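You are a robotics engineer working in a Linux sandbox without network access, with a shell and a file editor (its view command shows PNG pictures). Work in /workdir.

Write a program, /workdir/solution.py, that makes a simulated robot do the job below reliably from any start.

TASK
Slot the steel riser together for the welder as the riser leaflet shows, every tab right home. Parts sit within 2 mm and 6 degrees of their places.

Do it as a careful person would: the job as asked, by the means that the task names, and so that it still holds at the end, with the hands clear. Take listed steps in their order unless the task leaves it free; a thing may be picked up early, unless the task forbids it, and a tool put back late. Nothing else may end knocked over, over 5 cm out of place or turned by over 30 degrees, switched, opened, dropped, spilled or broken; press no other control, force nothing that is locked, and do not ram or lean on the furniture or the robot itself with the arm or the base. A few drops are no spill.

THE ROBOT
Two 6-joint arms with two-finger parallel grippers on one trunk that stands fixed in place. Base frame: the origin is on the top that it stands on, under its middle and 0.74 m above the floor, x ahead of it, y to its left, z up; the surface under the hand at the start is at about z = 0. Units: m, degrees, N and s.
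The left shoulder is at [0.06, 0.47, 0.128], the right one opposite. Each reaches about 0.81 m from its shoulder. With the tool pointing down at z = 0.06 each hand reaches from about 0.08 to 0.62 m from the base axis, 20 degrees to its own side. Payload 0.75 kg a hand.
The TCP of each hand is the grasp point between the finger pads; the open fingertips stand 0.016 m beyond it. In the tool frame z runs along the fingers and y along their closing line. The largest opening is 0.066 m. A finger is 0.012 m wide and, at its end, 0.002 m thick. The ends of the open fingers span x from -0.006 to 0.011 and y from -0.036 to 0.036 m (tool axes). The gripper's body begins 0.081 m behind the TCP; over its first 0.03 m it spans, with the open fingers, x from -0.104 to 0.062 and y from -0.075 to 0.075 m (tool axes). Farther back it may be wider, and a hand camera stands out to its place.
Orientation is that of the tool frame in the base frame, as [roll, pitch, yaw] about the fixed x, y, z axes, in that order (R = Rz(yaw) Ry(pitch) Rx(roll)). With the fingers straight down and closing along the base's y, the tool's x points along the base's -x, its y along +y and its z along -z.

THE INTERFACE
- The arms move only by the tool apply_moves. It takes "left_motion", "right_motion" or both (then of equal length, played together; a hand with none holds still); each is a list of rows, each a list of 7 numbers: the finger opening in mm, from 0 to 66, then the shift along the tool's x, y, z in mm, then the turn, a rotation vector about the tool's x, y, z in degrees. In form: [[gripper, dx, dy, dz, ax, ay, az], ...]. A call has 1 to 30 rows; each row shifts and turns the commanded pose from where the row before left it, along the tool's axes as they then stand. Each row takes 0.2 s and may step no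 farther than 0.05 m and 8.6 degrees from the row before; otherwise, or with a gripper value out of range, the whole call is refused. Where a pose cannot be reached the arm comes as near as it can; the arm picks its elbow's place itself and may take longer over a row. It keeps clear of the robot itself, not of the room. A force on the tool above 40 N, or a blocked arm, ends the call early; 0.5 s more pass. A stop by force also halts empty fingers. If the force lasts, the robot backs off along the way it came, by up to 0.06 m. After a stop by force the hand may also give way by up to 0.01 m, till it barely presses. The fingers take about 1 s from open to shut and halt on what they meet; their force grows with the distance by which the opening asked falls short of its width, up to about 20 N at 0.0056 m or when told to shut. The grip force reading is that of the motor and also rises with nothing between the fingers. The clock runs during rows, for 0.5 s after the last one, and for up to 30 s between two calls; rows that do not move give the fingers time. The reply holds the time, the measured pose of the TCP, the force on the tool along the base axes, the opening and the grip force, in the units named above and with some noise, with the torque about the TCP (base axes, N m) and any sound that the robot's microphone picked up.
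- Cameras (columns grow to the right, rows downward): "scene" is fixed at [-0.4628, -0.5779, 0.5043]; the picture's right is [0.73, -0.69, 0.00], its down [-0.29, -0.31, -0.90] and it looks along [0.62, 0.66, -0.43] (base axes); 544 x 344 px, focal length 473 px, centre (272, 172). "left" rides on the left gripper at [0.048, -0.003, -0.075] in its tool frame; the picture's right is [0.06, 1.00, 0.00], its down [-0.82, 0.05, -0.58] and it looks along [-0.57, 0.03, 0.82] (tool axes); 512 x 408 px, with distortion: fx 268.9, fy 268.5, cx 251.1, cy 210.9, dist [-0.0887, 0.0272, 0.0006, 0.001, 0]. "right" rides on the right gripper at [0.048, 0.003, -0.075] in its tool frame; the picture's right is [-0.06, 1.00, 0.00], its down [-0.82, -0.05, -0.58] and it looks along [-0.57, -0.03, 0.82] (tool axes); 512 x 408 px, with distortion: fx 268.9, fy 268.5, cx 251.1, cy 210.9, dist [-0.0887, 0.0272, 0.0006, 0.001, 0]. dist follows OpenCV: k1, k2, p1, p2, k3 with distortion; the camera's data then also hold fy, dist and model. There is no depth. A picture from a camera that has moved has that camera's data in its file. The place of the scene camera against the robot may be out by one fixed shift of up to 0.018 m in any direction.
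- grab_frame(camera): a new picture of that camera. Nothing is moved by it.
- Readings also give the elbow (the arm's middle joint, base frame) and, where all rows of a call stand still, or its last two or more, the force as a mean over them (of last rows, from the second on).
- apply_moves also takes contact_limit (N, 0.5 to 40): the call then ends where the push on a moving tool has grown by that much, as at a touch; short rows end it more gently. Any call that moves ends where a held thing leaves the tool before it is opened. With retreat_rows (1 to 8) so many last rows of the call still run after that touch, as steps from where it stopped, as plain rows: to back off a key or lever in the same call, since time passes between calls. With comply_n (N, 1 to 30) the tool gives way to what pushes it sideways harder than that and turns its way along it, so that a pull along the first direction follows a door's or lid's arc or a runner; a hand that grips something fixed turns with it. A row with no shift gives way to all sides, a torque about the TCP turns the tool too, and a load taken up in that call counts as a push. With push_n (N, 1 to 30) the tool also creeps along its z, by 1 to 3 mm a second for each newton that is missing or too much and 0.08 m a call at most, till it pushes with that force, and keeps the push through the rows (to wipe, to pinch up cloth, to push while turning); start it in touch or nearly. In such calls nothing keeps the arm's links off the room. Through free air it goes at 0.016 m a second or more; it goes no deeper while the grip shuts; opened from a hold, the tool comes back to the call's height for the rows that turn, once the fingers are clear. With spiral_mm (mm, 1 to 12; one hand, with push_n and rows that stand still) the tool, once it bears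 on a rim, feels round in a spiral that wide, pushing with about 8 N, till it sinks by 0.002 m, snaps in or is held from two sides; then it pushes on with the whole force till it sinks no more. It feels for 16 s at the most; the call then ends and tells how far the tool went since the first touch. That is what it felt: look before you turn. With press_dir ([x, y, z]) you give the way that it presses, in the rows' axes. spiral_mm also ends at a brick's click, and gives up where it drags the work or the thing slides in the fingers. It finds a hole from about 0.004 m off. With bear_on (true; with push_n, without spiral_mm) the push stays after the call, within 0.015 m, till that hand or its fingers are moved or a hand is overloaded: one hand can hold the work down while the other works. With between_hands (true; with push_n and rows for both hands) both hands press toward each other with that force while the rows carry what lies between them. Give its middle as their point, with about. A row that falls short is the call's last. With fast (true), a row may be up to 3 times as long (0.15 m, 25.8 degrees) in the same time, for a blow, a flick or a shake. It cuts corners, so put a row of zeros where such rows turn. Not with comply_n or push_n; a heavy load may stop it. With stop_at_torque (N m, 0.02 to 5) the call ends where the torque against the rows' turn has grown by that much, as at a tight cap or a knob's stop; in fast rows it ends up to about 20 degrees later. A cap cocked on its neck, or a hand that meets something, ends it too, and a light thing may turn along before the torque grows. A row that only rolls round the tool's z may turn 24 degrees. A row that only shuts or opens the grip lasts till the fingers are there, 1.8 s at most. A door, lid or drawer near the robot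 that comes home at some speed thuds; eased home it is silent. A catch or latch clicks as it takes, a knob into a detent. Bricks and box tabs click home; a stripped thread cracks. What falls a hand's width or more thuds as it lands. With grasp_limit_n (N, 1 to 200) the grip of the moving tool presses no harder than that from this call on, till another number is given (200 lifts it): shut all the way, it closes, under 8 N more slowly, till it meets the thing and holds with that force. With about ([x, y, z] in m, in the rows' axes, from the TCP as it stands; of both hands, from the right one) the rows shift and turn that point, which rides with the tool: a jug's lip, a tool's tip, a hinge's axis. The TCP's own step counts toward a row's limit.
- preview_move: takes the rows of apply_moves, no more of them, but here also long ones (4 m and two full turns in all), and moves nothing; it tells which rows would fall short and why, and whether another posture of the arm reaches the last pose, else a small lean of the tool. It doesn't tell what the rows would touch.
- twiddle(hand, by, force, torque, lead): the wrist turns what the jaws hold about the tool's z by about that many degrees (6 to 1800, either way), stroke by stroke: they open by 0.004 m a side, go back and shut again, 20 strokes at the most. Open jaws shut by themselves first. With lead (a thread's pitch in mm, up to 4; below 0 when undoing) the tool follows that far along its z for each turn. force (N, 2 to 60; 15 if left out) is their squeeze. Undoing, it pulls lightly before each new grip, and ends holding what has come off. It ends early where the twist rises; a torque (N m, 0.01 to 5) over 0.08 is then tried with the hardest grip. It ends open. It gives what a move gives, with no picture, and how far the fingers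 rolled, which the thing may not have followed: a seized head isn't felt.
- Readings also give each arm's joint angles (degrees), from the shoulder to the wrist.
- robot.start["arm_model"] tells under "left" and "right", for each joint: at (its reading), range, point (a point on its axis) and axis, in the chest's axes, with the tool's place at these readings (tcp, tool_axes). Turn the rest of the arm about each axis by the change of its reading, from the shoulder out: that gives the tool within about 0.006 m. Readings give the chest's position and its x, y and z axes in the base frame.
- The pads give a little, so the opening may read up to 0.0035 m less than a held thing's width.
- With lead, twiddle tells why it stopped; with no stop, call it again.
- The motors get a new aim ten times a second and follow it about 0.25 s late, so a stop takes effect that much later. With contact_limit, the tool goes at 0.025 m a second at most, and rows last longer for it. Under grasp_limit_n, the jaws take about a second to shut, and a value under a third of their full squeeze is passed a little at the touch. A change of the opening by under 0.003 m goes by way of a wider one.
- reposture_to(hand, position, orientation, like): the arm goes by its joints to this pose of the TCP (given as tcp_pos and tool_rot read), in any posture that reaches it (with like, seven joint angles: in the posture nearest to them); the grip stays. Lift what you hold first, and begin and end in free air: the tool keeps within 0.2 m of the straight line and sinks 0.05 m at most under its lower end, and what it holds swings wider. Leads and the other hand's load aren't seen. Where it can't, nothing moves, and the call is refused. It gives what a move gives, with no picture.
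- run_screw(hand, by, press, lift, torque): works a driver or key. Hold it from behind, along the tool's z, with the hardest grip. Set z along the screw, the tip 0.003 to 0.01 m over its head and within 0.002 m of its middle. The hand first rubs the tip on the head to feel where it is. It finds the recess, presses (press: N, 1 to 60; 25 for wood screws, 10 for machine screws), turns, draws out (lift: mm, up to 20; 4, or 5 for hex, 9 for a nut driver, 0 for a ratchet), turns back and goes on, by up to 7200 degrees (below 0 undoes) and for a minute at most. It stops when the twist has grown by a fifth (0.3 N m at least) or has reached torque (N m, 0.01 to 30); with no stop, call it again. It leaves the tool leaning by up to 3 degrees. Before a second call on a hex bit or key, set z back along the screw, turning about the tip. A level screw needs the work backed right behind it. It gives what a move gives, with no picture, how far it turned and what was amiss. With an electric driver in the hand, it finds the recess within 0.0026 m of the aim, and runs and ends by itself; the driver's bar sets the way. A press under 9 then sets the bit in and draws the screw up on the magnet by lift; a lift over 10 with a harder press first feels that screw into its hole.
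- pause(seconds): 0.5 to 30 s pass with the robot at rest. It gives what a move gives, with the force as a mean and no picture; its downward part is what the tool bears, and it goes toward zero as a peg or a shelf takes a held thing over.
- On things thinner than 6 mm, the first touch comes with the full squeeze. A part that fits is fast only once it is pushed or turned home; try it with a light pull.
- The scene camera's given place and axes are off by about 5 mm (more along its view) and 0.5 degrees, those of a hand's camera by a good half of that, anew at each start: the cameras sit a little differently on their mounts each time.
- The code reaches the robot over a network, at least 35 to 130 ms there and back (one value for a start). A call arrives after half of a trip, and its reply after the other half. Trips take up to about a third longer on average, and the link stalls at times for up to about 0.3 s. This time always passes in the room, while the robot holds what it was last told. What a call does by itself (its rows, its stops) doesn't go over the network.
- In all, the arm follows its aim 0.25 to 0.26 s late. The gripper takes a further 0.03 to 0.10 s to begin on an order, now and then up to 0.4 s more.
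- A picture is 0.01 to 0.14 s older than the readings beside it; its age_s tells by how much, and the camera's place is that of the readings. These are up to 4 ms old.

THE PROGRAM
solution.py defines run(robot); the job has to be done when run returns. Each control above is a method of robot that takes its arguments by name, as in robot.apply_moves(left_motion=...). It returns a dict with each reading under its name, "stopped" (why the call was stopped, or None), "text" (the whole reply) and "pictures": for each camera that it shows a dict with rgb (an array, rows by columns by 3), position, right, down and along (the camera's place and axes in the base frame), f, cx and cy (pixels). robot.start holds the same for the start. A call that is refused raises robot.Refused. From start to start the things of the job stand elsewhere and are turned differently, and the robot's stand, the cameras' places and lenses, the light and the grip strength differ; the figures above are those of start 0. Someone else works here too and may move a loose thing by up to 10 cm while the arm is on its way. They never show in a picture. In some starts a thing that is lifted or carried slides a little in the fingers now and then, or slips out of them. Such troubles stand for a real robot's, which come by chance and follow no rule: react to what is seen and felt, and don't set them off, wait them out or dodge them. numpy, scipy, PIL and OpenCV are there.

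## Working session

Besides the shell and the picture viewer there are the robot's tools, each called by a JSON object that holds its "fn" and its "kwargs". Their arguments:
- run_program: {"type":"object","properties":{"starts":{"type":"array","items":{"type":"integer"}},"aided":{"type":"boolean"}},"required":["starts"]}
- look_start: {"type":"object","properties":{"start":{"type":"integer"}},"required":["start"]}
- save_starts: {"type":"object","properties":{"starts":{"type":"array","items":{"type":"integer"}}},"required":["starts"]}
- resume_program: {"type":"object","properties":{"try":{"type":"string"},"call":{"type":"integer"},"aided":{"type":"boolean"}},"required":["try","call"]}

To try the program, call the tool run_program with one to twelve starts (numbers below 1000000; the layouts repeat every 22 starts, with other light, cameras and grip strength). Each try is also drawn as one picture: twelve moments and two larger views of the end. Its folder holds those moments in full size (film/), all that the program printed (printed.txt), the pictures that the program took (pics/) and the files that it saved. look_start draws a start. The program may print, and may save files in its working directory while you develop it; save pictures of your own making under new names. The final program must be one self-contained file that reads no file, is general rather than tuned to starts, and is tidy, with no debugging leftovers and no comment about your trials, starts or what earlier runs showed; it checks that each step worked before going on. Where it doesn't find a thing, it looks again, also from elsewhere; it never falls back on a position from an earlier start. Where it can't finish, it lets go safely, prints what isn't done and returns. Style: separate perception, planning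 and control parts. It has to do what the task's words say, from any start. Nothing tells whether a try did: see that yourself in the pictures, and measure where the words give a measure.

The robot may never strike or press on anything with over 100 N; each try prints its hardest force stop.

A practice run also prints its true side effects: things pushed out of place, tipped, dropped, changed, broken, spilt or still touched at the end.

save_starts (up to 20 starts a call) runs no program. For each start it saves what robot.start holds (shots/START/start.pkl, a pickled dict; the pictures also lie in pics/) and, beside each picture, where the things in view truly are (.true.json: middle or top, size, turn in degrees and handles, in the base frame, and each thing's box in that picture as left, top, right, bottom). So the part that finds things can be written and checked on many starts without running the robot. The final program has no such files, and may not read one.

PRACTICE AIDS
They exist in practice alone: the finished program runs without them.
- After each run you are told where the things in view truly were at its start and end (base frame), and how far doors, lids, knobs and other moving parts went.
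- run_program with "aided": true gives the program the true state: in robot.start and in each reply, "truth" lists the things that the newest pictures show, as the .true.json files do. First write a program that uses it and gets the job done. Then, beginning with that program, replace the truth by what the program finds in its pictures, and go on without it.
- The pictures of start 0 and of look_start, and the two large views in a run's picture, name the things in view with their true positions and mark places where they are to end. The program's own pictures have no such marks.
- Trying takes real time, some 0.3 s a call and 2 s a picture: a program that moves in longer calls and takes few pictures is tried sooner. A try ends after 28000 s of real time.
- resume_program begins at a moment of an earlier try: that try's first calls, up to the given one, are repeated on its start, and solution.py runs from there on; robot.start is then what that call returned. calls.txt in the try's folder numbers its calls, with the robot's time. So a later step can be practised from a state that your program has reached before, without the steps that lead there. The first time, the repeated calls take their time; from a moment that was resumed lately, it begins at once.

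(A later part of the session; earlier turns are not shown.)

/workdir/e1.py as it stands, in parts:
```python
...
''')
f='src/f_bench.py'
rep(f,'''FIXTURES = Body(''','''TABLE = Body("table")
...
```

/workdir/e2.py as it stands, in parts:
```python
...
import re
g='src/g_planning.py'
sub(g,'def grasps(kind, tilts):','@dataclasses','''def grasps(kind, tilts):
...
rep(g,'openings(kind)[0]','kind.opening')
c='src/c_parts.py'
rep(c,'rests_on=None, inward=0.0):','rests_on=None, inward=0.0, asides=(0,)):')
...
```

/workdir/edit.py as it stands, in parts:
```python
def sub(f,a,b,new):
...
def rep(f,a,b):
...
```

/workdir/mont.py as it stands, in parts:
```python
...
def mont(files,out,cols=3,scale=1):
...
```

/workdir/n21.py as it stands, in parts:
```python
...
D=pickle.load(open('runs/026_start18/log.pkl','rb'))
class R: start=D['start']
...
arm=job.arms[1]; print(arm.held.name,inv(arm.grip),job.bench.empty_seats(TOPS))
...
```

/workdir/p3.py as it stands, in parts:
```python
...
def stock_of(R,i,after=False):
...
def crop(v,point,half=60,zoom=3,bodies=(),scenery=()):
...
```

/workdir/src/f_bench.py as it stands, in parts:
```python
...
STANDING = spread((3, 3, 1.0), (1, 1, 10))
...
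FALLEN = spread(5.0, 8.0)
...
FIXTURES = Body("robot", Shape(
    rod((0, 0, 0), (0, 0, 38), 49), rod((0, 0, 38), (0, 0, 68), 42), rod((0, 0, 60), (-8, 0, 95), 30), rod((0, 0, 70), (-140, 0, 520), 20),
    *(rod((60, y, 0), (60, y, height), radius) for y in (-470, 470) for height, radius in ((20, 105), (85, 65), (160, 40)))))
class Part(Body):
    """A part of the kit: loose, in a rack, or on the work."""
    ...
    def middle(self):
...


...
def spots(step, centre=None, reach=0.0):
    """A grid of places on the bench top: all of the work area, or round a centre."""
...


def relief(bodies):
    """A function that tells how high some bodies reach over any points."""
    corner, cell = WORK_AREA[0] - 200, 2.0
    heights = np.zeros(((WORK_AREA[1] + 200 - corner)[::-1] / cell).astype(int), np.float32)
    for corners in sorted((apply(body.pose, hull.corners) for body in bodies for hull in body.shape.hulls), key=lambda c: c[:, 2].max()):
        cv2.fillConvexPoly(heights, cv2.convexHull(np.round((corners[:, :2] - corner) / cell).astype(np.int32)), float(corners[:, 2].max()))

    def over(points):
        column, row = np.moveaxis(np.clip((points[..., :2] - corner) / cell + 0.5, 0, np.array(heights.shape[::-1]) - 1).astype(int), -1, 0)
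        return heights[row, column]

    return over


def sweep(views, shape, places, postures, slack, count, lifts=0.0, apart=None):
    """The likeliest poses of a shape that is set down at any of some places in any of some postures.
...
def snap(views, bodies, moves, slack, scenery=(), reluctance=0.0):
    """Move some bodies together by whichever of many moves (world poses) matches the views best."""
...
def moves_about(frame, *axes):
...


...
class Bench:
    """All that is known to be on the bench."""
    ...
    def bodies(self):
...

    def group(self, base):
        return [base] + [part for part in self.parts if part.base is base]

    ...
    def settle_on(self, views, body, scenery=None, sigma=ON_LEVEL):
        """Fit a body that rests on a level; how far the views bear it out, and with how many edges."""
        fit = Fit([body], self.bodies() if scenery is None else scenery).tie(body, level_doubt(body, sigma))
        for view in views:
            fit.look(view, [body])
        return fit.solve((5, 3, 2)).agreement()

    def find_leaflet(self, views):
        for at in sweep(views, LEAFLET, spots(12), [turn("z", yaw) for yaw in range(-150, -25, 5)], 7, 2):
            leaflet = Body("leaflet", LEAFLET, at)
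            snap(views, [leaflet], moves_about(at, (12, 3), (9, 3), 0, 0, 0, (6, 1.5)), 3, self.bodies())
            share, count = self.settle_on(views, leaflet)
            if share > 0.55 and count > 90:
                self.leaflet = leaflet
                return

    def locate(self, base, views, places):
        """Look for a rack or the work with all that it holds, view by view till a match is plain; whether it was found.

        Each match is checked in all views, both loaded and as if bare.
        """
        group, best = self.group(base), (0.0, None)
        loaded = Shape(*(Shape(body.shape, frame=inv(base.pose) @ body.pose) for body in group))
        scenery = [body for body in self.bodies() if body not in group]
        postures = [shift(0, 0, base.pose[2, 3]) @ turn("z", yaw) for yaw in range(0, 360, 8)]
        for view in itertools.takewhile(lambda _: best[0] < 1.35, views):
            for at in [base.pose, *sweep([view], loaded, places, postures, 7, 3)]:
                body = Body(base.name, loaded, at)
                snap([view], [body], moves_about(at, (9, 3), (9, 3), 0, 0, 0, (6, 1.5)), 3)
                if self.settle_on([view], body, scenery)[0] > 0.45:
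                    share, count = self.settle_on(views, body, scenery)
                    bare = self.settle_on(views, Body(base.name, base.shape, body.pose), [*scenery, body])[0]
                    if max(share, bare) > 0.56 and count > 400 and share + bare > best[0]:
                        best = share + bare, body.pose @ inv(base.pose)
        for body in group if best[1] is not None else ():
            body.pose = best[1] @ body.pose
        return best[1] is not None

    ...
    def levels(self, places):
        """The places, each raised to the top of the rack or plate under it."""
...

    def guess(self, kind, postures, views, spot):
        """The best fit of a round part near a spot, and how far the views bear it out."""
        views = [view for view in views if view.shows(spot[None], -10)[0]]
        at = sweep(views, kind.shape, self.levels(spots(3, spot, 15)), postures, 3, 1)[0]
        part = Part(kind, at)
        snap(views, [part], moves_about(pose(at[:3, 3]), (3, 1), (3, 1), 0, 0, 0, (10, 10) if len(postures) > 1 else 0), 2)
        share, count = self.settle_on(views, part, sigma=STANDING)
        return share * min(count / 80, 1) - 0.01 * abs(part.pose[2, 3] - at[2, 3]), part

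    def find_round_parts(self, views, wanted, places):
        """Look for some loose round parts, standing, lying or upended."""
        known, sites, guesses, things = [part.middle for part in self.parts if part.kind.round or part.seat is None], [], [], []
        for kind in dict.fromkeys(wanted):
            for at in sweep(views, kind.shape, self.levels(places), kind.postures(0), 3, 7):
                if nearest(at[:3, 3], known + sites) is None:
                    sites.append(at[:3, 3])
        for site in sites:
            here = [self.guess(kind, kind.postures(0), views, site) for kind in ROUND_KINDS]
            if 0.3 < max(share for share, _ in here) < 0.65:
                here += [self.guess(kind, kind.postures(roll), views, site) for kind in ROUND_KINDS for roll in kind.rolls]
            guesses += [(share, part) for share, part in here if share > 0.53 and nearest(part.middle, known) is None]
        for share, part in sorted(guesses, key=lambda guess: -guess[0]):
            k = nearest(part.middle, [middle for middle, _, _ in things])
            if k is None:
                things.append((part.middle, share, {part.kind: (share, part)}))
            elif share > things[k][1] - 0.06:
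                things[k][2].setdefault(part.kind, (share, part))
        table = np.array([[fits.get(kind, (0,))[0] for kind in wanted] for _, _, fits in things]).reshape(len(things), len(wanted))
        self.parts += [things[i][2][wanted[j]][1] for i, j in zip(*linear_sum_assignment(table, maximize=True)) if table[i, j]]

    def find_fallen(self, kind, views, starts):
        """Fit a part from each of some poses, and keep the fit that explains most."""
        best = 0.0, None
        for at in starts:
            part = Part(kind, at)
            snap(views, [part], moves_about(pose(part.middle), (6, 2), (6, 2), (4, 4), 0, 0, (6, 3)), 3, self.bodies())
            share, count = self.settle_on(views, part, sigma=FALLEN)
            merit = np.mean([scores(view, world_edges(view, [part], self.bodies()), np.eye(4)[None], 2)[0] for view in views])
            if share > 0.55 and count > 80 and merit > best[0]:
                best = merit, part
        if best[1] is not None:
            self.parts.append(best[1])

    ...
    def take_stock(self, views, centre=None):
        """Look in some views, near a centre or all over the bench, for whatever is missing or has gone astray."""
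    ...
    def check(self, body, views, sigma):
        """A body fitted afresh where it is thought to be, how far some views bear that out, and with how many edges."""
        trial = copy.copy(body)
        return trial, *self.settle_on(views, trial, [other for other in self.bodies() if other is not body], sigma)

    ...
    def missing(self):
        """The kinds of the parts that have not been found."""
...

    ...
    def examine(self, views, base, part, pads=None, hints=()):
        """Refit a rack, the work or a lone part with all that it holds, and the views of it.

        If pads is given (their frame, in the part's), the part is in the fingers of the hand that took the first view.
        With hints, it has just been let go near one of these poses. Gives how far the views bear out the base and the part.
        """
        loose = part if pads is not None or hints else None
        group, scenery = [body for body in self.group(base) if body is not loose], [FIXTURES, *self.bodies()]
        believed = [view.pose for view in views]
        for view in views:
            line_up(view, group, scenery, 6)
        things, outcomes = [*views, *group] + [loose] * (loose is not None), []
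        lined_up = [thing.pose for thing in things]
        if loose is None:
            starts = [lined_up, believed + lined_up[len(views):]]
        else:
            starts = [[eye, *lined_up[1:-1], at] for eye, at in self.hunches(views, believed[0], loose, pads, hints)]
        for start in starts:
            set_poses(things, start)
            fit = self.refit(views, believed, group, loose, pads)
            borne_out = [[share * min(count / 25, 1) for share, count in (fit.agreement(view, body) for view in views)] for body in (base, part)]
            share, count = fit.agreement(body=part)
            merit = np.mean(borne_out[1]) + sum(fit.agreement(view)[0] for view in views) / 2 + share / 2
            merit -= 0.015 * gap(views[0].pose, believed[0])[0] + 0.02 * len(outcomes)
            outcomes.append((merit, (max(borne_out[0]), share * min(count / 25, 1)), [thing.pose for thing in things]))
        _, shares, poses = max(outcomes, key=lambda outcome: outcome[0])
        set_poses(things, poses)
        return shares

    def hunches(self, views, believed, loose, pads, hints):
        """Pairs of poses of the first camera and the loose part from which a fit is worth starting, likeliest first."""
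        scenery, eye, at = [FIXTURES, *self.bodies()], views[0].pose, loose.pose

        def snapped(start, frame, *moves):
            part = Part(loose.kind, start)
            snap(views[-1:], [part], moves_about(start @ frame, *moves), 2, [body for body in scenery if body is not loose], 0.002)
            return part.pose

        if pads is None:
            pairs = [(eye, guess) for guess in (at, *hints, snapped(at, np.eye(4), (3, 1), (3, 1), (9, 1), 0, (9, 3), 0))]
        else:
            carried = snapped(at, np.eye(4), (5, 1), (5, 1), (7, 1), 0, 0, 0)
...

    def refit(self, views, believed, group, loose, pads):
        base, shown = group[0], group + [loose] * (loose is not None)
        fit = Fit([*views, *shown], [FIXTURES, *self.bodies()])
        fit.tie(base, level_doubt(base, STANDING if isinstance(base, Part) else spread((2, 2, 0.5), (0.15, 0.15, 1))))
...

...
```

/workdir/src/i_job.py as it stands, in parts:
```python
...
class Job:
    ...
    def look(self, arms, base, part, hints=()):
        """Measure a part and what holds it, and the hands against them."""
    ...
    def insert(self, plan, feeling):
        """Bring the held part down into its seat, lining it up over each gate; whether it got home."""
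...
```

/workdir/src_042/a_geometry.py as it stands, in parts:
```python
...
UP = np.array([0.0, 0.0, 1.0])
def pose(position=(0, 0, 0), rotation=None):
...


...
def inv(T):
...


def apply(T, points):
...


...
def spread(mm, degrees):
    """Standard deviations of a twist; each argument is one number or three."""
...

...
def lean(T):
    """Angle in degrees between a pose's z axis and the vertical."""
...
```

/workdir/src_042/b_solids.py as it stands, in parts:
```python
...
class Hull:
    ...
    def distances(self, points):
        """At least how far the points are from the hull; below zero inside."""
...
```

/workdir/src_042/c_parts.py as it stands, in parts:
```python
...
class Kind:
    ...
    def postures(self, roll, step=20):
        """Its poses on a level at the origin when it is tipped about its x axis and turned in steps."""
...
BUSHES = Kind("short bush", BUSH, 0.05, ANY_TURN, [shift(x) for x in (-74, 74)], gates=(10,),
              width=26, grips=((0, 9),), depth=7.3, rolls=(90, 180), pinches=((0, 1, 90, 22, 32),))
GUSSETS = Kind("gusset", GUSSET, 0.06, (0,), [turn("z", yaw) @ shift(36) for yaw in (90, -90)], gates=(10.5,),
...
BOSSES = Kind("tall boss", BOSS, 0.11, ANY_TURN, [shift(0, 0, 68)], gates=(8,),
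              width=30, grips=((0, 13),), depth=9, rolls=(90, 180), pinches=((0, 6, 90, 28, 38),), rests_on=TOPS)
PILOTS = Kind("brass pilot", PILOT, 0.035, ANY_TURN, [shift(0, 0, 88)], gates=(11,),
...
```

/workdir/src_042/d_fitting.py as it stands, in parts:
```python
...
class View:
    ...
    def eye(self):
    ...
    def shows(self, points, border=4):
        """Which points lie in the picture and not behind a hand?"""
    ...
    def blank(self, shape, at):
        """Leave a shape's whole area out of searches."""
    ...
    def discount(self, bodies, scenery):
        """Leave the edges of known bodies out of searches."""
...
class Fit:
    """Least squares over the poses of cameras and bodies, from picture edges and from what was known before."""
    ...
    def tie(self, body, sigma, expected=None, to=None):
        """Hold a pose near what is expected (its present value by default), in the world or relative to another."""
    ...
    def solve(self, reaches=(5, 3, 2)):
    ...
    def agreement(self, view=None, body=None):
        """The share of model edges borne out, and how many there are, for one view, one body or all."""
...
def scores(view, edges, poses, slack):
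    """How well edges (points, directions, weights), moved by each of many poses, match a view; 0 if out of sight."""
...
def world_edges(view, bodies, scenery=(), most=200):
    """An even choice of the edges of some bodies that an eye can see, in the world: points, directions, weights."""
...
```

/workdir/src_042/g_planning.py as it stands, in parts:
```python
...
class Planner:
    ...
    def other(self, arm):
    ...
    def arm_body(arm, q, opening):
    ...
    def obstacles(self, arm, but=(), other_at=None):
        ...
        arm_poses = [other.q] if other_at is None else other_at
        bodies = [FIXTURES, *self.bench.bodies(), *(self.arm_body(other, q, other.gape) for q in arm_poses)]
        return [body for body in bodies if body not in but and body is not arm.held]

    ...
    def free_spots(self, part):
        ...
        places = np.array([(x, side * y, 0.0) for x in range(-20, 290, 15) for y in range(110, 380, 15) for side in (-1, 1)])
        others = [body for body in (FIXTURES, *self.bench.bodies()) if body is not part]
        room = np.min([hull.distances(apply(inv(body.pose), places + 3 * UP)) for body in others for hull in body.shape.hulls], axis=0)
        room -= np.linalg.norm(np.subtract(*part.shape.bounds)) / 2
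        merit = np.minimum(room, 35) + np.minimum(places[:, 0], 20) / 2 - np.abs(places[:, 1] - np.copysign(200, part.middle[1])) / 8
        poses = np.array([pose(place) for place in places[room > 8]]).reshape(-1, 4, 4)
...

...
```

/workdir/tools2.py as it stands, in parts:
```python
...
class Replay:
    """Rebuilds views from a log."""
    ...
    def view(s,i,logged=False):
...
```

View /workdir/v/a.png

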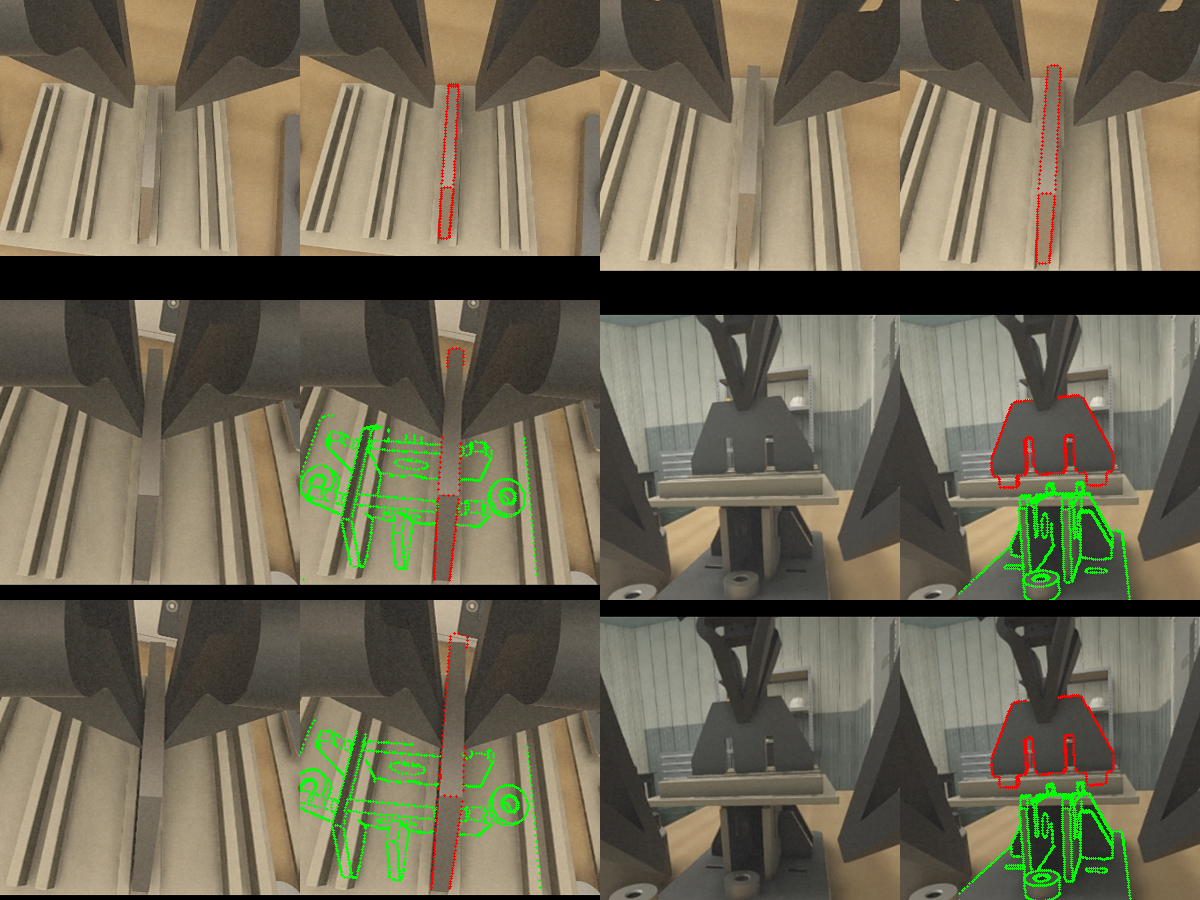

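```bash
cd /workdir && grep -h "STOCK" runs/044_start147/ex.txt | cut -c1-900; python p3.py 044_start147,0,-44,424,10 044_start139,5,289,181,10 044_start139,1,-5,-166,10 044_start140,3,243,-60,10; grep STOCK runs/044_start140/ex.txt | cut -c1-150
```

```text
STOCK 0 [62s #45] 12 views None found [('eaflet', [314.0, 49.0, -1.0], 1, False), ('e rack', [188.0, 254.0, -1.0], 1, False), ('h rack', [135.0, -177.0, 0.0], 0, False), (' plate', [197.0, 322.0, 15.0], 1, False), (' plate', [191.0, 277.0, 15.0], 1, False), ('ss web', [185.0, 231.0, 15.0], 1, False), ('ss web', [180.0, 185.0, 15.0], 1, False), ('gusset', [137.0, -115.0, 16.0], 0, False), ('gusset', [137.0, -161.0, 16.0], 0, False), (' plate', [201.0, -161.0, 17.0], 0, False), (' pilot', [227.0, -14.0, 11.0], 0, False), ('t bush', [-16.0, 220.0, 11.0], 0, False), ('t bush', [-44.0, 424.0, 13.0], 91, False), ('l boss', [181.0, -338.0, 9.0], 0, False)] missing [] cpu 53
STOCK 0 [58s #44] 12 views None found [('eaflet', [288.0, 100.0, 3.0], 1, False), ('e rack', [131.0, 252.0, 0.0], 0, False), ('h rack', [113.0, -177.0
STOCK 1 [188s #146] 4 views [ -13.6 -237.8  103.6] found [('t bush', [-14.0, -240.0, 11.0], 0, False)] missing [] cpu 3
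STOCK 2 [679s #624] 8 views [148.9  28.3 119.6] found [(' plate', [212.0, 8.0, 9.0], 13, False)] missing ['tall boss'] cpu 28
STOCK 3 [733s #640] 7 views [148.9  28.3 119.6] found [] missing ['tall boss'] cpu 11
STOCK 4 [772s #656] 7 views [227.8 -47.6  14.9] found [] missing ['tall boss'] cpu 12
STOCK 5 [811s #671] 6 views [227.8 -47.6  14.9] found [] missing ['tall boss'] cpu 8
STOCK 6 [852s #693] 10 views None found [] missing ['tall boss'] cpu 11
STOCK 7 [885s #715] 10 views None found [] missing ['tall boss'] cpu 13
```

View /workdir/v/a.png

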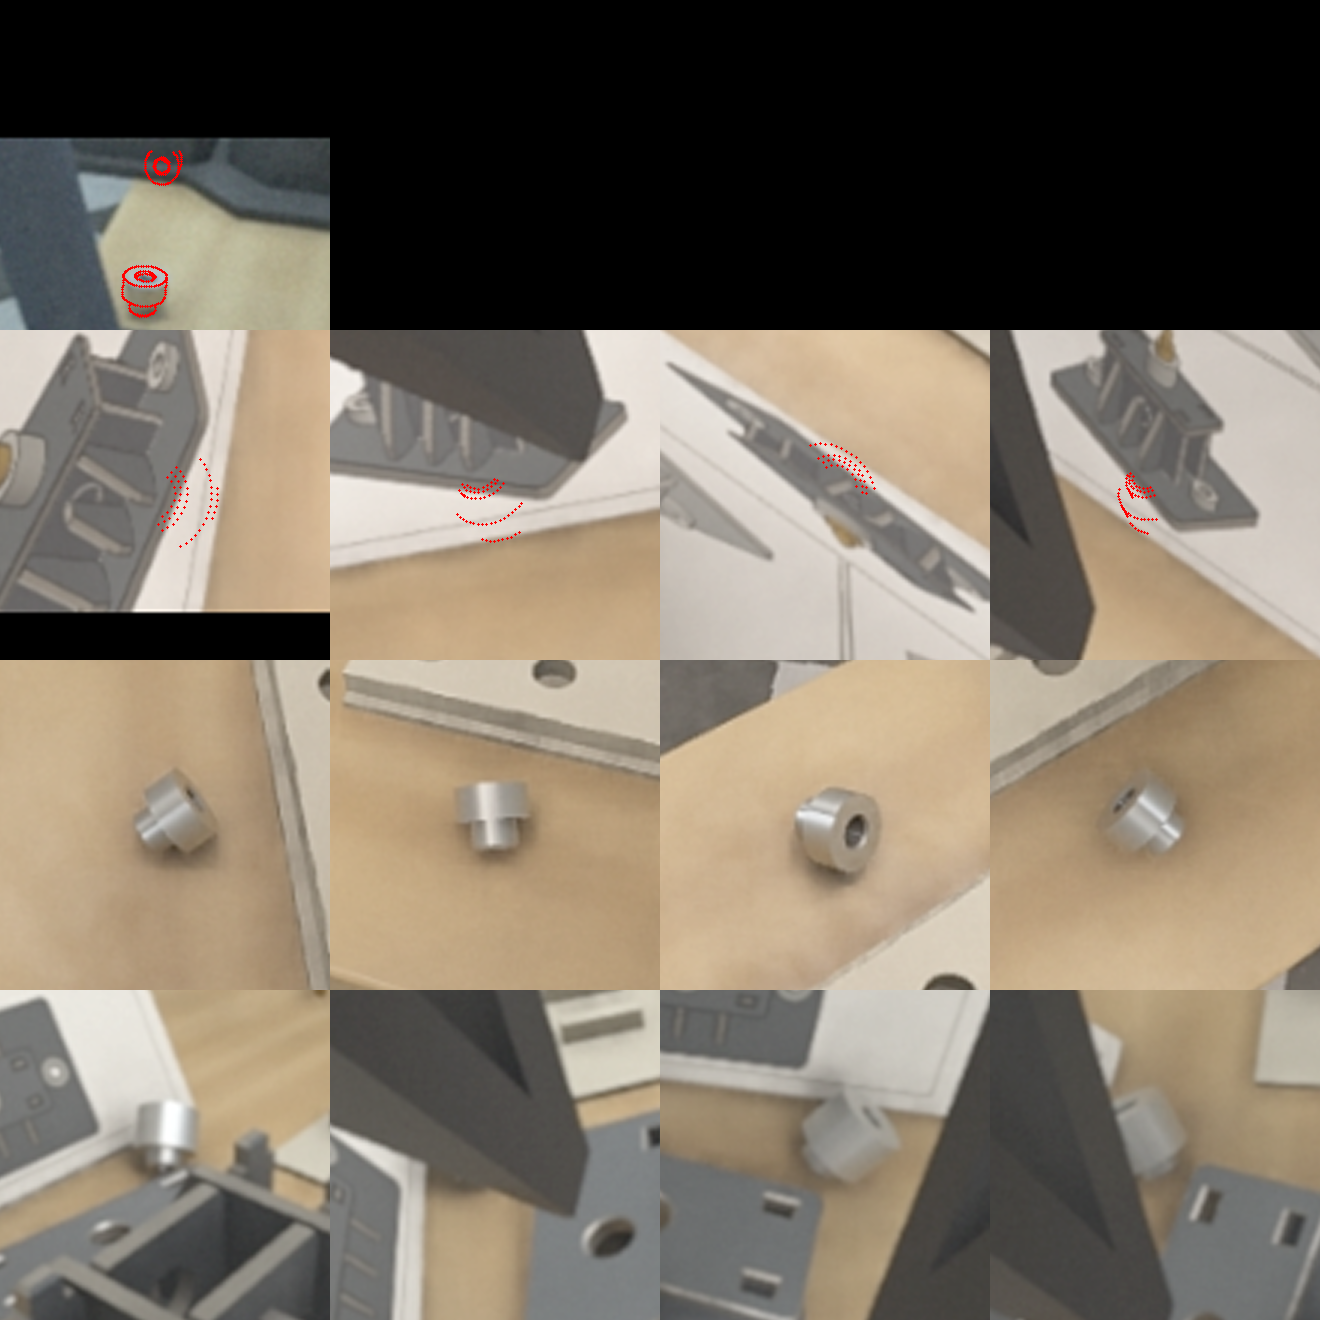

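```bash
cd /workdir && rm -rf src_044 && cp -r src src_044 && cat > /tmp/e.py <<'EOF'
import sys; sys.path.insert(0,'/workdir')
from edit import *
f='src/f_bench.py'
rep(f,'''    def group(self, base):''','''    def scenery(self, but=()):
        """All that may hide a thing or be in a hand's way, except some bodies."""
        return [body for body in (FIXTURES, *self.bodies()) if body not in but]

    def group(self, base):''')
rep(f,'self.bodies() if scenery is None else scenery','self.scenery() if scenery is None else scenery')
rep(f,'0, 0, 0, (6, 1.5)), 3, self.bodies())','0, 0, 0, (6, 1.5)), 3, self.scenery())')
rep(f,"scenery = [body for body in self.bodies() if body not in group]","scenery = self.scenery(group)")
rep(f,"(4, 4), 0, 0, (6, 3)), 3, self.bodies())","(4, 4), 0, 0, (6, 3)), 3, self.scenery())")
rep(f,"world_edges(view, [part], self.bodies())","world_edges(view, [part], self.scenery())")
rep(f,"[other for other in self.bodies() if other is not body], sigma)","self.scenery([body]), sigma)")
rep(f,"if body is not loose], [FIXTURES, *self.bodies()]","if body is not loose], self.scenery()")
rep(f,"scenery, eye, at = [FIXTURES, *self.bodies()], views[0].pose, loose.pose","eye, at = views[0].pose, loose.pose")
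rep(f,"[body for body in scenery if body is not loose], 0.002)","self.scenery([loose]), 0.002)")
rep(f,"Fit([*views, *shown], [FIXTURES, *self.bodies()])","Fit([*views, *shown], self.scenery())")
rep(f,'''        share, count = self.settle_on(views, part, sigma=STANDING)
        return share * min(count / 80, 1) - 0.01''','''        share, count = self.settle_on(views, part, sigma=STANDING)
        has_room = room_at(part.middle[None], filter(None, (FIXTURES, self.leaflet)))[0] > 7
        return has_room * share * min(count / 80, 1) - 0.01''')
rep(f,'''def relief(bodies):''','''def room_at(points, bodies):
    """At least how far some points are from some bodies."""
    return np.min([hull.distances(apply(inv(body.pose), points)) for body in bodies for hull in body.shape.hulls], axis=0)


def relief(bodies):''')
f='src/g_planning.py'
rep(f,'''        bodies = [FIXTURES, *self.bench.bodies(), *(self.arm_body(other, q, other.gape) for q in arm_poses)]
        return [body for body in bodies if body not in but and body is not arm.held]''','''        return self.bench.scenery([arm.held, *but]) + [self.arm_body(other, q, other.gape) for q in arm_poses]''')
rep(f,'''        others = [body for body in (FIXTURES, *self.bench.bodies()) if body is not part]
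        room = np.min([hull.distances(apply(inv(body.pose), places + 3 * UP)) for body in others for hull in body.shape.hulls], axis=0)
        room -= np.linalg.norm(np.subtract(*part.shape.bounds)) / 2
''','''        room = room_at(places + 3 * UP, self.bench.scenery([part])) - np.linalg.norm(np.subtract(*part.shape.bounds)) / 2
''')
f='src/c_parts.py'
rep(f,"depth=7.3, rolls=(90, 180)","depth=7.3, rolls=(60, 90, 180)")
rep(f,"depth=9, rolls=(90, 180)","depth=9, rolls=(45, 90, 180)")
EOF
python /tmp/e.py && cat > r2.py <<'EOF'
from p3 import *
import time
np.set_printoptions(legacy='1.25')
for spec in sys.argv[1:]:
    run,i=spec.split(','); R=Replay('runs/'+run); b,views,c=stock_of(R,int(i)); B=b.bodies(); t=time.process_time()
    b.astray=[x for x in B if x.name in R.D['stocks'][int(i)].get('astray',[])]
    b.take_stock(views,c)
    print(spec,len(views),[(p.name,p.middle.round().tolist(),round(lean(p.pose))) for p in b.parts if p not in B and (int(i) or p.kind.round)],'missing',[k.name for k in b.missing()],'%.0f'%(time.process_time()-t),flush=True)
EOF
python r2.py 044_start147,0 044_start139,1 044_start139,2 044_start139,3 044_start139,5 044_start140,2 044_start140,3 044_start140,4 044_start140,5
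```

```text
044_start147,0 12 [('short bush', [-16.0, 220.0, 20.0], 0), ('short bush', [-1.0, -126.0, 19.0], 0), ('brass pilot', [227.0, -14.0, 18.0], 0), ('tall boss', [-45.0, 419.0, 15.0], 91)] missing [] 50
044_start139,1 4 [] missing ['short bush'] 11
044_start139,2 4 [] missing ['short bush'] 10
044_start139,3 10 [('short bush', [4.0, -161.0, 14.0], 60)] missing [] 21
044_start139,5 6 [] missing ['short bush'] 9
044_start140,2 8 [('tall boss', [249.0, -69.0, 20.0], 44), ('top plate', [213.0, 8.0, 13.0], 13)] missing [] 48
044_start140,3 7 [('tall boss', [249.0, -69.0, 21.0], 44)] missing [] 14
044_start140,4 7 [('tall boss', [249.0, -69.0, 20.0], 45)] missing [] 15
044_start140,5 6 [('tall boss', [249.0, -68.0, 20.0], 45)] missing [] 14
```

```bash
cd /workdir && cat > r3.py <<'EOF'
from p3 import *
import time
np.set_printoptions(legacy='1.25')
old=Bench.guess
def g(self,kind,postures,views,spot):
    s,p=old(self,kind,postures,views,spot)
    vs=[v for v in views if v.shows(spot[None],-10)[0]]
    if s>float(os.environ.get('MIN',0.45)):
        fit=Fit([p],self.scenery()).tie(p,spread(0.01,0.01))
        for v in vs: fit.look(v,[p])
        fit.solve((2,))
        print('   ',spot[:2].round(),kind.name,round(lean(postures[0])),'%.2f'%s,p.middle.round(),' '.join('%.2f/%d'%fit.agreement(v) for v in vs),'merit %.2f'%np.mean([scores(view, world_edges(view, [p], self.scenery()), np.eye(4)[None], 2)[0] for view in vs]))
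    return s,p
Bench.guess=g
for spec in sys.argv[1:]:
    run,i=spec.split(','); R=Replay('runs/'+run); b,views,c=stock_of(R,int(i)); B=b.bodies(); t=time.process_time()
    b.take_stock(views,c)
    print(spec,len(views),[(p.name,p.middle.round().tolist(),round(lean(p.pose))) for p in b.parts if p not in B and (int(i) or p.kind.round)],'missing',[k.name for k in b.missing()],'%.0f'%(time.process_time()-t),flush=True)
EOF
python r3.py 044_start147,0; MIN=0.25 python r3.py 044_start139,1
```

```text
    [-15. 220.] short bush 0 0.77 [-16. 220.  20.] 0.87/84 0.83/105 0.75/63 0.77/49 0.43/15 0.69/52 merit 0.44
    [-15. 220.] tall boss 0 0.64 [-16. 220.  16.] 0.49/89 0.47/111 0.50/70 0.52/55 0.38/18 0.61/58 merit 0.44
    [-15. 220.] brass pilot 0 0.53 [-15. 221.  16.] 0.62/72 0.57/86 0.58/61 0.52/49 0.59/13 0.49/51 merit 0.23
    [   0. -128.] short bush 0 0.75 [  -1. -126.   19.] 0.81/46 0.66/23 0.00/0 0.32/10 0.81/100 0.71/72 0.80/83 merit 0.38
    [   0. -128.] tall boss 0 0.66 [  -1. -127.   15.] 0.65/47 0.52/26 0.00/0 0.45/13 0.45/109 0.54/74 0.51/92 merit 0.37
    [   0. -128.] brass pilot 0 0.46 [   3. -127.   19.] 0.43/57 0.45/31 0.00/0 0.20/21 0.62/83 0.48/64 0.37/75 merit 0.21
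    [ 180. -338.] tall boss 0 0.67 [ 181. -338.   22.] 0.69/50 0.59/15 0.79/120 0.70/127 0.65/119 0.56/111 merit 0.52
    [228. -14.] short bush 0 0.48 [231. -15.  17.] 0.37/76 0.51/60 0.53/59 0.41/75 0.50/64 0.52/61 merit 0.24
    [228. -14.] brass pilot 0 0.75 [227. -14.  18.] 0.74/68 0.72/57 0.77/57 0.73/68 0.73/60 0.79/58 merit 0.41
    [ -9. 196.] short bush 0 0.76 [-16. 220.  20.] 0.45/5 0.87/83 0.84/105 0.75/63 0.74/49 0.45/16 0.68/52 merit 0.38
    [ -9. 196.] brass pilot 0 0.49 [-15. 216.  19.] 0.52/6 0.50/73 0.45/86 0.60/60 0.50/50 0.59/13 0.45/51 merit 0.19
    [-45. 397.] short bush 90 0.74 [-44. 415.  13.] 0.84/52 0.82/5 0.00/0 0.57/31 merit 0.11
    [-45. 424.] short bush 90 0.73 [-45. 415.  13.] 0.83/53 0.82/5 0.57/31 merit 0.15
    [-45. 424.] tall boss 90 0.68 [-45. 419.  15.] 0.84/54 0.79/6 0.37/28 merit 0.14
044_start147,0 12 [('short bush', [-16.0, 220.0, 20.0], 0), ('short bush', [-1.0, -126.0, 19.0], 0), ('brass pilot', [227.0, -14.0, 18.0], 0), ('tall boss', [-45.0, 419.0, 15.0], 91)] missing [] 51
    [  -4. -167.] short bush 0 0.37 [  -5. -166.   17.] 0.37/91 0.41/86 0.39/89 0.38/95 merit 0.24
    [  -4. -167.] tall boss 0 0.33 [  -2. -166.   19.] 0.41/100 0.38/97 0.31/102 0.29/104 merit 0.20
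    [  -4. -167.] brass pilot 0 0.43 [  -6. -165.   20.] 0.51/77 0.41/79 0.36/79 0.47/80 merit 0.23
    [  -4. -167.] short bush 60 0.42 [  -4. -162.   15.] 0.50/88 0.46/89 0.41/70 0.33/94 merit 0.30
    [  -4. -167.] short bush 90 0.44 [  -2. -163.   13.] 0.44/86 0.48/66 0.45/89 0.38/88 merit 0.28
    [  -4. -167.] short bush 180 0.52 [  -2. -166.    3.] 0.57/118 0.49/106 0.53/116 0.45/121 merit 0.31
    [  -4. -167.] tall boss 45 0.39 [   0. -166.   19.] 0.43/103 0.32/96 0.58/102 0.27/101 merit 0.24
    [  -4. -167.] tall boss 90 0.40 [   3. -171.   13.] 0.42/99 0.42/69 0.51/101 0.29/92 merit 0.25
    [  -4. -167.] tall boss 180 0.43 [  -0. -165.    6.] 0.44/125 0.36/121 0.55/128 0.35/130 merit 0.24
    [  -4. -167.] brass pilot 90 0.40 [  -4. -163.    8.] 0.45/90 0.43/88 0.39/91 0.37/89 merit 0.12
    [ 113. -158.] short bush 0 0.43 [ 125. -161.   24.] 0.38/55 0.41/78 0.47/63 merit 0.06
    [ 113. -158.] tall boss 0 0.28 [ 123. -157.   28.] 0.37/68 0.22/89 0.31/78 merit 0.02
    [ 113. -158.] brass pilot 0 0.46 [ 123. -164.   24.] 0.50/47 0.48/82 0.40/50 merit 0.05
    [ 113. -158.] short bush 60 0.42 [ 131. -169.   20.] 0.49/54 0.41/93 0.42/56 merit 0.10
    [ 113. -158.] short bush 90 0.43 [ 124. -169.   17.] 0.48/56 0.40/80 0.49/60 merit 0.09
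    [ 113. -158.] short bush 180 0.47 [ 129. -161.    9.] 0.47/54 0.46/87 0.50/69 merit 0.08
    [ 113. -158.] tall boss 45 0.36 [ 128. -155.   26.] 0.37/61 0.36/78 0.36/77 merit 0.07
    [ 113. -158.] tall boss 90 0.33 [ 120. -155.   19.] 0.39/71 0.31/78 0.35/80 merit 0.04
    [ 113. -158.] tall boss 180 0.35 [ 129. -160.   12.] 0.35/68 0.31/95 0.36/87 merit 0.06
    [ 113. -158.] brass pilot 90 0.38 [ 129. -169.   15.] 0.39/54 0.40/75 0.34/58 merit 0.04
    [ 116. -122.] short bush 0 0.34 [ 125. -120.   24.] 0.43/62 0.34/95 0.20/36 merit 0.05
    [ 116. -122.] brass pilot 0 0.49 [ 124. -118.   24.] 0.56/45 0.44/93 0.53/21 merit 0.02
    [ 116. -122.] short bush 60 0.43 [ 131. -112.   21.] 0.51/49 0.41/72 0.39/22 merit 0.08
    [ 116. -122.] short bush 90 0.44 [ 127. -126.   18.] 0.50/57 0.42/96 0.37/39 merit 0.10
    [ 116. -122.] short bush 180 0.37 [ 129. -122.    8.] 0.37/48 0.49/97 0.27/37 merit 0.04
    [ 116. -122.] tall boss 45 0.28 [ 135. -134.   25.] 0.27/53 0.33/104 0.22/71 merit 0.03
    [ 116. -122.] tall boss 90 0.44 [ 128. -121.   21.] 0.47/66 0.46/90 0.33/43 merit 0.07
    [ 116. -122.] tall boss 180 0.32 [ 134. -133.   12.] 0.39/61 0.33/127 0.28/88 merit 0.02
    [ 116. -122.] brass pilot 90 0.47 [ 131. -119.   15.] 0.49/53 0.46/86 0.51/23 merit 0.04
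044_start139,1 4 [] missing ['short bush'] 14
```

```bash
cd /workdir && cat > r4.py <<'EOF'
from p3 import *
np.set_printoptions(legacy='1.25')
R=Replay('runs/044_start139')
ims=[]
for i in (1,2):
    b,views,c=stock_of(R,i)
    for v in views: v.discount(b.bodies(),b.bodies())
    kind=BUSHES; spot=np.array([-4,-167,0.])
    for at in sweep(views,kind.shape,b.levels(spots(3,spot,15)),kind.postures(60),3,5,apart=6):
        part=Part(kind,at); m0=part.middle
        snap(views, [part], moves_about(pose(at[:3, 3]), (3, 1), (3, 1), 0, 0, 0, (10, 10)), 2)
        s,n=b.settle_on(views,part,sigma=STANDING)
        print(i,m0.round(),round(np.degrees(np.arctan2(*at[1::-1,2]))),'->',part.middle.round(),round(np.degrees(np.arctan2(*part.pose[1::-1,2]))),round(lean(part.pose)),'%.2f %d'%(s,n),'merit %.2f'%np.mean([scores(view, world_edges(view, [part], b.scenery()), np.eye(4)[None], 2)[0] for view in views]))
    b3,v3,_=stock_of(R,3); b3.take_stock(v3,None); part=b3.parts[-1]; print('true',part.middle.round(),round(np.degrees(np.arctan2(*part.pose[1::-1,2]))),b.settle_on(views,part,sigma=STANDING),part.middle.round())
    ims+=[crop(v,part.middle,28,6,[part],b.bodies()) for v in views]
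mont(ims,'v/a.png',4,1)
EOF
python r4.py
```

```text
1 [  -4. -164.   16.] 130 -> [  -3. -162.   15.] 124 61 0.43 336 merit 0.29
1 [   2. -161.   16.] 30 -> [   4. -162.   15.] 22 60 0.73 340 merit 0.41
1 [  -4. -161.   16.] 110 -> [  -3. -162.   15.] 123 61 0.44 340 merit 0.27
1 [  -1. -170.   16.] -90 -> [  -1. -171.   14.] -76 59 0.41 367 merit 0.29
1 [   2. -161.   16.] 10 -> [   4. -162.   15.] 22 60 0.73 340 merit 0.41
true [   4. -161.   14.] 21 (0.7320379185380661, 340.0581963296013) [   4. -162.   15.]
2 [  -4. -164.   16.] 130 -> [  -2. -164.   14.] 125 60 0.46 349 merit 0.31
2 [  -4. -164.   16.] 150 -> [  -2. -164.   14.] 130 60 0.47 349 merit 0.32
2 [   5. -164.   16.] 30 -> [   4. -162.   15.] 22 60 0.70 347 merit 0.39
2 [   5. -164.   16.] 10 -> [   4. -162.   15.] 22 60 0.70 347 merit 0.39
2 [  -4. -167.   16.] 110 -> [  -1. -164.   13.] 116 60 0.47 347 merit 0.31
true [   4. -161.   14.] 21 (0.6982965485891952, 346.7597071229494) [   4. -162.   15.]
```

View /workdir/v/a.png

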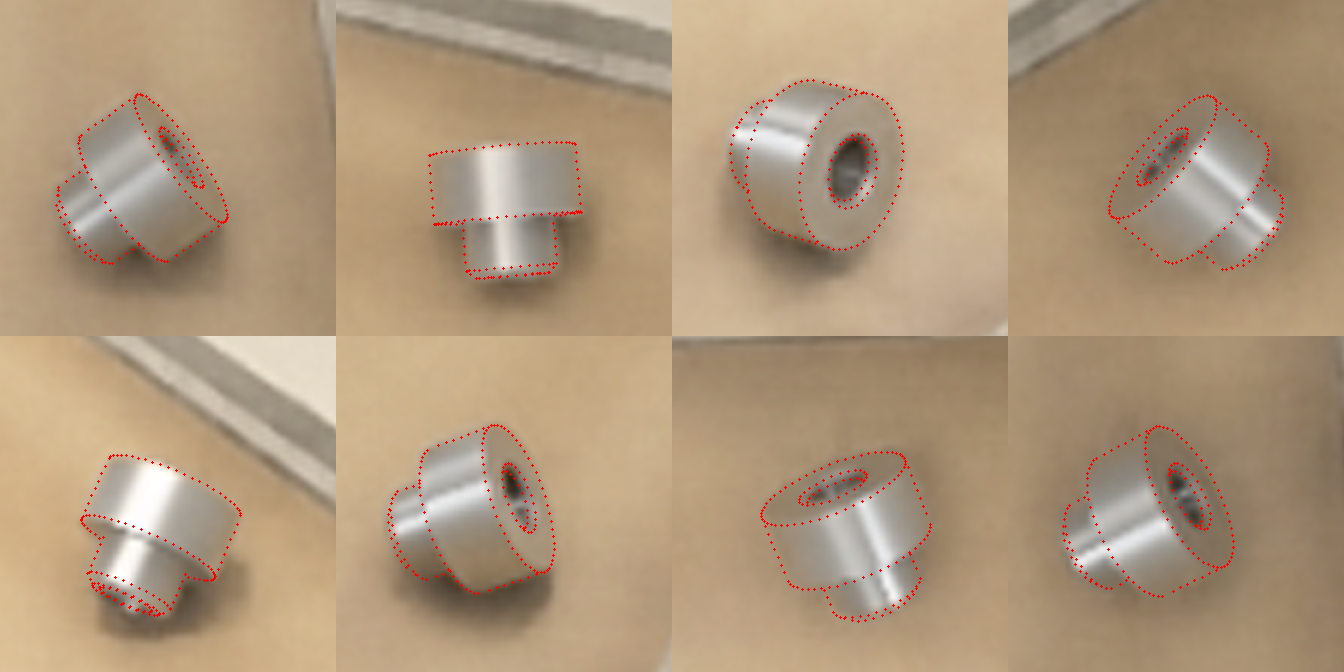

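```bash
cd /workdir && cat > /tmp/e.py <<'EOF'
import sys; sys.path.insert(0,'/workdir')
from edit import *
f='src/f_bench.py'
sub(f,'    def guess(self','    def find_round_parts','''    def novelty(self, part, views):
        """How well a part matches those edges in some views that nothing known accounts for."""
        return np.mean([scores(view, world_edges(view, [part], self.scenery()), np.eye(4)[None], 2)[0] for view in views])

    def guess(self, kind, postures, views, spot):
        """How far the views bear out the best fit of a round part near a spot, and that part."""
        views, fits = [view for view in views if view.shows(spot[None], -10)[0]], []
        for at in sweep(views, kind.shape, self.levels(spots(3, spot, 15)), postures, 3, min(len(postures), 3), apart=9):
            part = Part(kind, at)
            snap(views, [part], moves_about(pose(at[:3, 3]), (3, 1), (3, 1), 0, 0, 0, (10, 10) if len(postures) > 1 else 0), 2)
            share, count = self.settle_on(views, part, sigma=STANDING)
            share *= min(count / 80, 1) * min(self.novelty(part, views) / 0.22, 1)
            fits.append((share - 0.01 * abs(part.pose[2, 3] - at[2, 3]), part))
        return max(fits, key=lambda fit: fit[0])

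''')
rep(f,'if 0.3 < max(share for share, _ in here) < 0.65','if 0.22 < max(share for share, _ in here) < 0.65')
rep(f,"merit = np.mean([scores(view, world_edges(view, [part], self.scenery()), np.eye(4)[None], 2)[0] for view in views])","merit = self.novelty(part, views)")
EOF
python /tmp/e.py && cat > r5.py <<'EOF'
from p3 import *
import time,re
np.set_printoptions(legacy='1.25')
for run in sys.argv[1:]:
    try: R=Replay(run)
    except Exception as e: continue
    for i,rec in enumerate(R.D.get('stocks',[])):
        if i==0 and len(rec['state'])<3: continue
        b,views,c=stock_of(R,i,True); old=[s[1] for s in rec['state']]
        new=[p for p in b.parts if not any(np.abs(p.pose-o).max()<1e-6 for o in old) and not any(s[0]==p.name and s[2] and s[2]!='sole plate' and p.base is not None and p.base.name==s[2] for s in rec['state'])]
        for p in new:
            b.parts.remove(p)
        for v in views:
            v.discount(b.bodies(),b.bodies())
            for body in filter(None,(FIXTURES,b.leaflet)): v.blank(body.shape,body.pose)
        for p in new:
            vs=[v for v in views if v.shows(p.middle[None],-10)[0]]
            print(run[5:],i,p.name,p.middle.round(),round(lean(p.pose)),'seat' if p.seat is not None else '',len(views),len(vs),'share %.2f %d'%b.check(p,views,FALLEN)[1:],'nov %.2f %.2f'%(b.novelty(p,views),b.novelty(p,vs) if vs else 0),flush=True)
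EOF
python r5.py runs/03[4-9]* runs/04[0-4]* 2>&1 | tail -80
```

```text
034_start18 0 gusset [ 125. -137.   13.] 91  4 4 share 0.64 361 nov 0.28 0.28
034_start18 1 gusset [ 50. -77.   7.] 83  4 4 share 0.72 229 nov 0.45 0.45
035_start13 0 tall boss [  23. -314.   16.] 90  4 4 share 0.75 370 nov 0.40 0.40
036_start0 0 tall boss [278. -87.  14.] 90  8 5 share 0.66 446 nov 0.20 0.32
036_start0 3 brass pilot [ 289. -119.    9.] 90  4 4 share 0.60 304 nov 0.13 0.13
036_start0 4 tall boss [ 147. -307.   15.] 90  4 4 share 0.63 364 nov 0.33 0.33
036_start0 5 tall boss [ 210. -353.   16.] 90  4 4 share 0.54 417 nov 0.35 0.35
037_start3 0 cheek plate [182. 268.  45.] 43  4 4 share 0.74 1179 nov 0.25 0.25
038_start111 1 short bush [ 243. -331.   20.] 0  4 4 share 0.65 350 nov 0.57 0.57
038_start116 1 gusset [ 114. -191.   34.] 1  4 4 share 0.62 235 nov 0.16 0.16
038_start116 2 cross web [139.  32.  37.] 1 seat 8 8 share 0.69 1107 nov 0.29 0.29
038_start116 3 top plate [ 177. -160.   21.] 12  8 7 share 0.67 1680 nov 0.30 0.33
038_start118 1 top plate [ 177. -162.   21.] 1  4 4 share 0.77 1101 nov 0.56 0.56
038_start120 1 short bush [261.  29.  20.] 0  6 6 share 0.71 567 nov 0.63 0.63
038_start121 1 cheek plate [192. 332.  46.] 1  4 4 share 0.81 958 nov 0.24 0.24
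038_start121 2 top plate [190. -58.  14.] 6  7 7 share 0.75 1837 nov 0.60 0.60
038_start122 23 cheek plate [105.  -8.  46.] 3  4 1 share 0.59 129 nov 0.02 0.09
038_start122 26 cheek plate [130. 154.  46.] 2  4 1 share 0.55 159 nov 0.03 0.10
038_start122 48 cheek plate [101.   5.  46.] 2  4 1 share 0.57 135 nov 0.00 0.00
038_start122 69 cheek plate [106.  -8.  47.] 3  4 1 share 0.59 133 nov 0.03 0.13
038_start122 69 cheek plate [107.  -8.  45.] 2  4 1 share 0.59 127 nov 0.03 0.13
038_start122 90 cheek plate [105.  -8.  46.] 2  4 1 share 0.58 128 nov 0.04 0.14
038_start122 90 cheek plate [105.  -8.  45.] 2  4 1 share 0.58 126 nov 0.03 0.14
038_start124 1 cross web [130.  78.  48.] 3  7 7 share 0.73 1123 nov 0.34 0.34
043_start126 1 gusset [ 130. -161.   34.] 1  4 4 share 0.69 227 nov 0.18 0.18
043_start132 1 short bush [  -0. -308.   20.] 1  4 4 share 0.76 395 nov 0.65 0.65
043_start132 2 cheek plate [116. 302.  46.] 1  4 4 share 0.57 1076 nov 0.19 0.19
043_start132 3 top plate [ 196. -160.   21.] 1  4 4 share 0.70 1096 nov 0.52 0.52
043_start132 4 brass pilot [ 264. -100.   19.] 1  4 4 share 0.63 317 nov 0.36 0.36
043_start135 1 top plate [119.  53.  84.] 13  8 8 share 0.71 2406 nov 0.32 0.32
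043_start135 2 tall boss [254.  58.  22.] 1  7 7 share 0.67 671 nov 0.57 0.57
043_start137 1 short bush [ -14. -222.   20.] 0  4 4 share 0.77 390 nov 0.65 0.65
044_start138 1 short bush [ -26. -246.   19.] 0  4 4 share 0.65 368 nov 0.63 0.63
044_start138 12 top plate [ 182. -195.   18.] 4  4 1 share 0.57 81 nov 0.01 0.03
044_start138 29 top plate [144.  -6.  80.] 2  4 1 share 0.62 104 nov 0.00 0.00
044_start138 40 top plate [ 182. -196.   18.] 5  4 1 share 0.56 81 nov 0.00 0.02
044_start138 57 top plate [147.  -1.  78.] 2  4 1 share 0.57 119 nov 0.00 0.02
044_start138 75 top plate [144.   4.  75.] 4  4 1 share 0.55 92 nov 0.00 0.00
044_start139 5 short bush [289. 181.   4.] 180  6 6 share 0.55 227 nov 0.02 0.02
044_start140 1 short bush [ -14. -240.   20.] 0  4 4 share 0.80 370 nov 0.66 0.66
044_start140 2 top plate [213.   8.  13.] 13  8 8 share 0.69 1759 nov 0.52 0.52
044_start141 1 short bush [ 133. -196.   25.] 0  4 4 share 0.79 375 nov 0.60 0.60
044_start141 2 cheek plate [126. 287.  19.] 89  4 4 share 0.70 1237 nov 0.23 0.23
044_start141 3 cross web [132.  75.  36.] 0 seat 7 7 share 0.76 945 nov 0.32 0.32
044_start141 4 cross web [138. 235.  42.] 6  4 4 share 0.70 685 nov 0.18 0.18
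044_start142 1 brass pilot [ 214. -333.   19.] 0  10 4 share 0.67 235 nov 0.14 0.34
044_start142 2 short bush [239. -43.  19.] 0  8 8 share 0.69 742 nov 0.62 0.62
044_start142 3 top plate [219. -37.  13.] 15  8 8 share 0.69 1646 nov 0.47 0.47
044_start143 1 short bush [  18. -174.   14.] 90  4 4 share 0.74 352 nov 0.39 0.39
044_start143 2 top plate [196. -12.  16.] 13  8 8 share 0.77 1798 nov 0.49 0.49
044_start145 1 short bush [ 204. -407.   13.] 90  4 4 share 0.73 348 nov 0.42 0.42
044_start145 2 cheek plate [118.  52.  52.] 0  7 7 share 0.75 1955 nov 0.37 0.37
044_start145 3 cheek plate [ 78. 325.  46.] 6  4 4 share 0.75 988 nov 0.26 0.26
044_start145 4 brass pilot [285.  -2.   8.] 91  8 7 share 0.59 528 nov 0.24 0.27
044_start145 4 top plate [226. -31.   4.] 2  8 8 share 0.79 1625 nov 0.52 0.52
044_start146 1 short bush [  12. -310.   20.] 0  4 3 share 0.73 359 nov 0.56 0.66
044_start146 2 short bush [237. -20.  19.] 0  8 8 share 0.69 737 nov 0.62 0.62
044_start146 3 top plate [186. -26.  18.] 13  8 8 share 0.70 1846 nov 0.45 0.45
044_start148 1 short bush [206.   8.   2.] 180  8 8 share 0.74 879 nov 0.48 0.48
044_start149 1 short bush [ 186. -252.   21.] 1  4 3 share 0.65 342 nov 0.49 0.59
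044_start149 2 short bush [ 186. -252.    4.] 180  4 4 share 0.77 470 nov 0.55 0.55
044_start149 3 top plate [198. -13.  17.] 12  8 8 share 0.70 1798 nov 0.40 0.40
044_start150 1 short bush [ 121. -330.   19.] 0  4 4 share 0.63 362 nov 0.58 0.58
044_start150 2 short bush [  76. -310.    4.] 180  4 4 share 0.73 464 nov 0.64 0.64
044_start150 3 top plate [209. -12.  13.] 10  8 8 share 0.75 1697 nov 0.51 0.51
```

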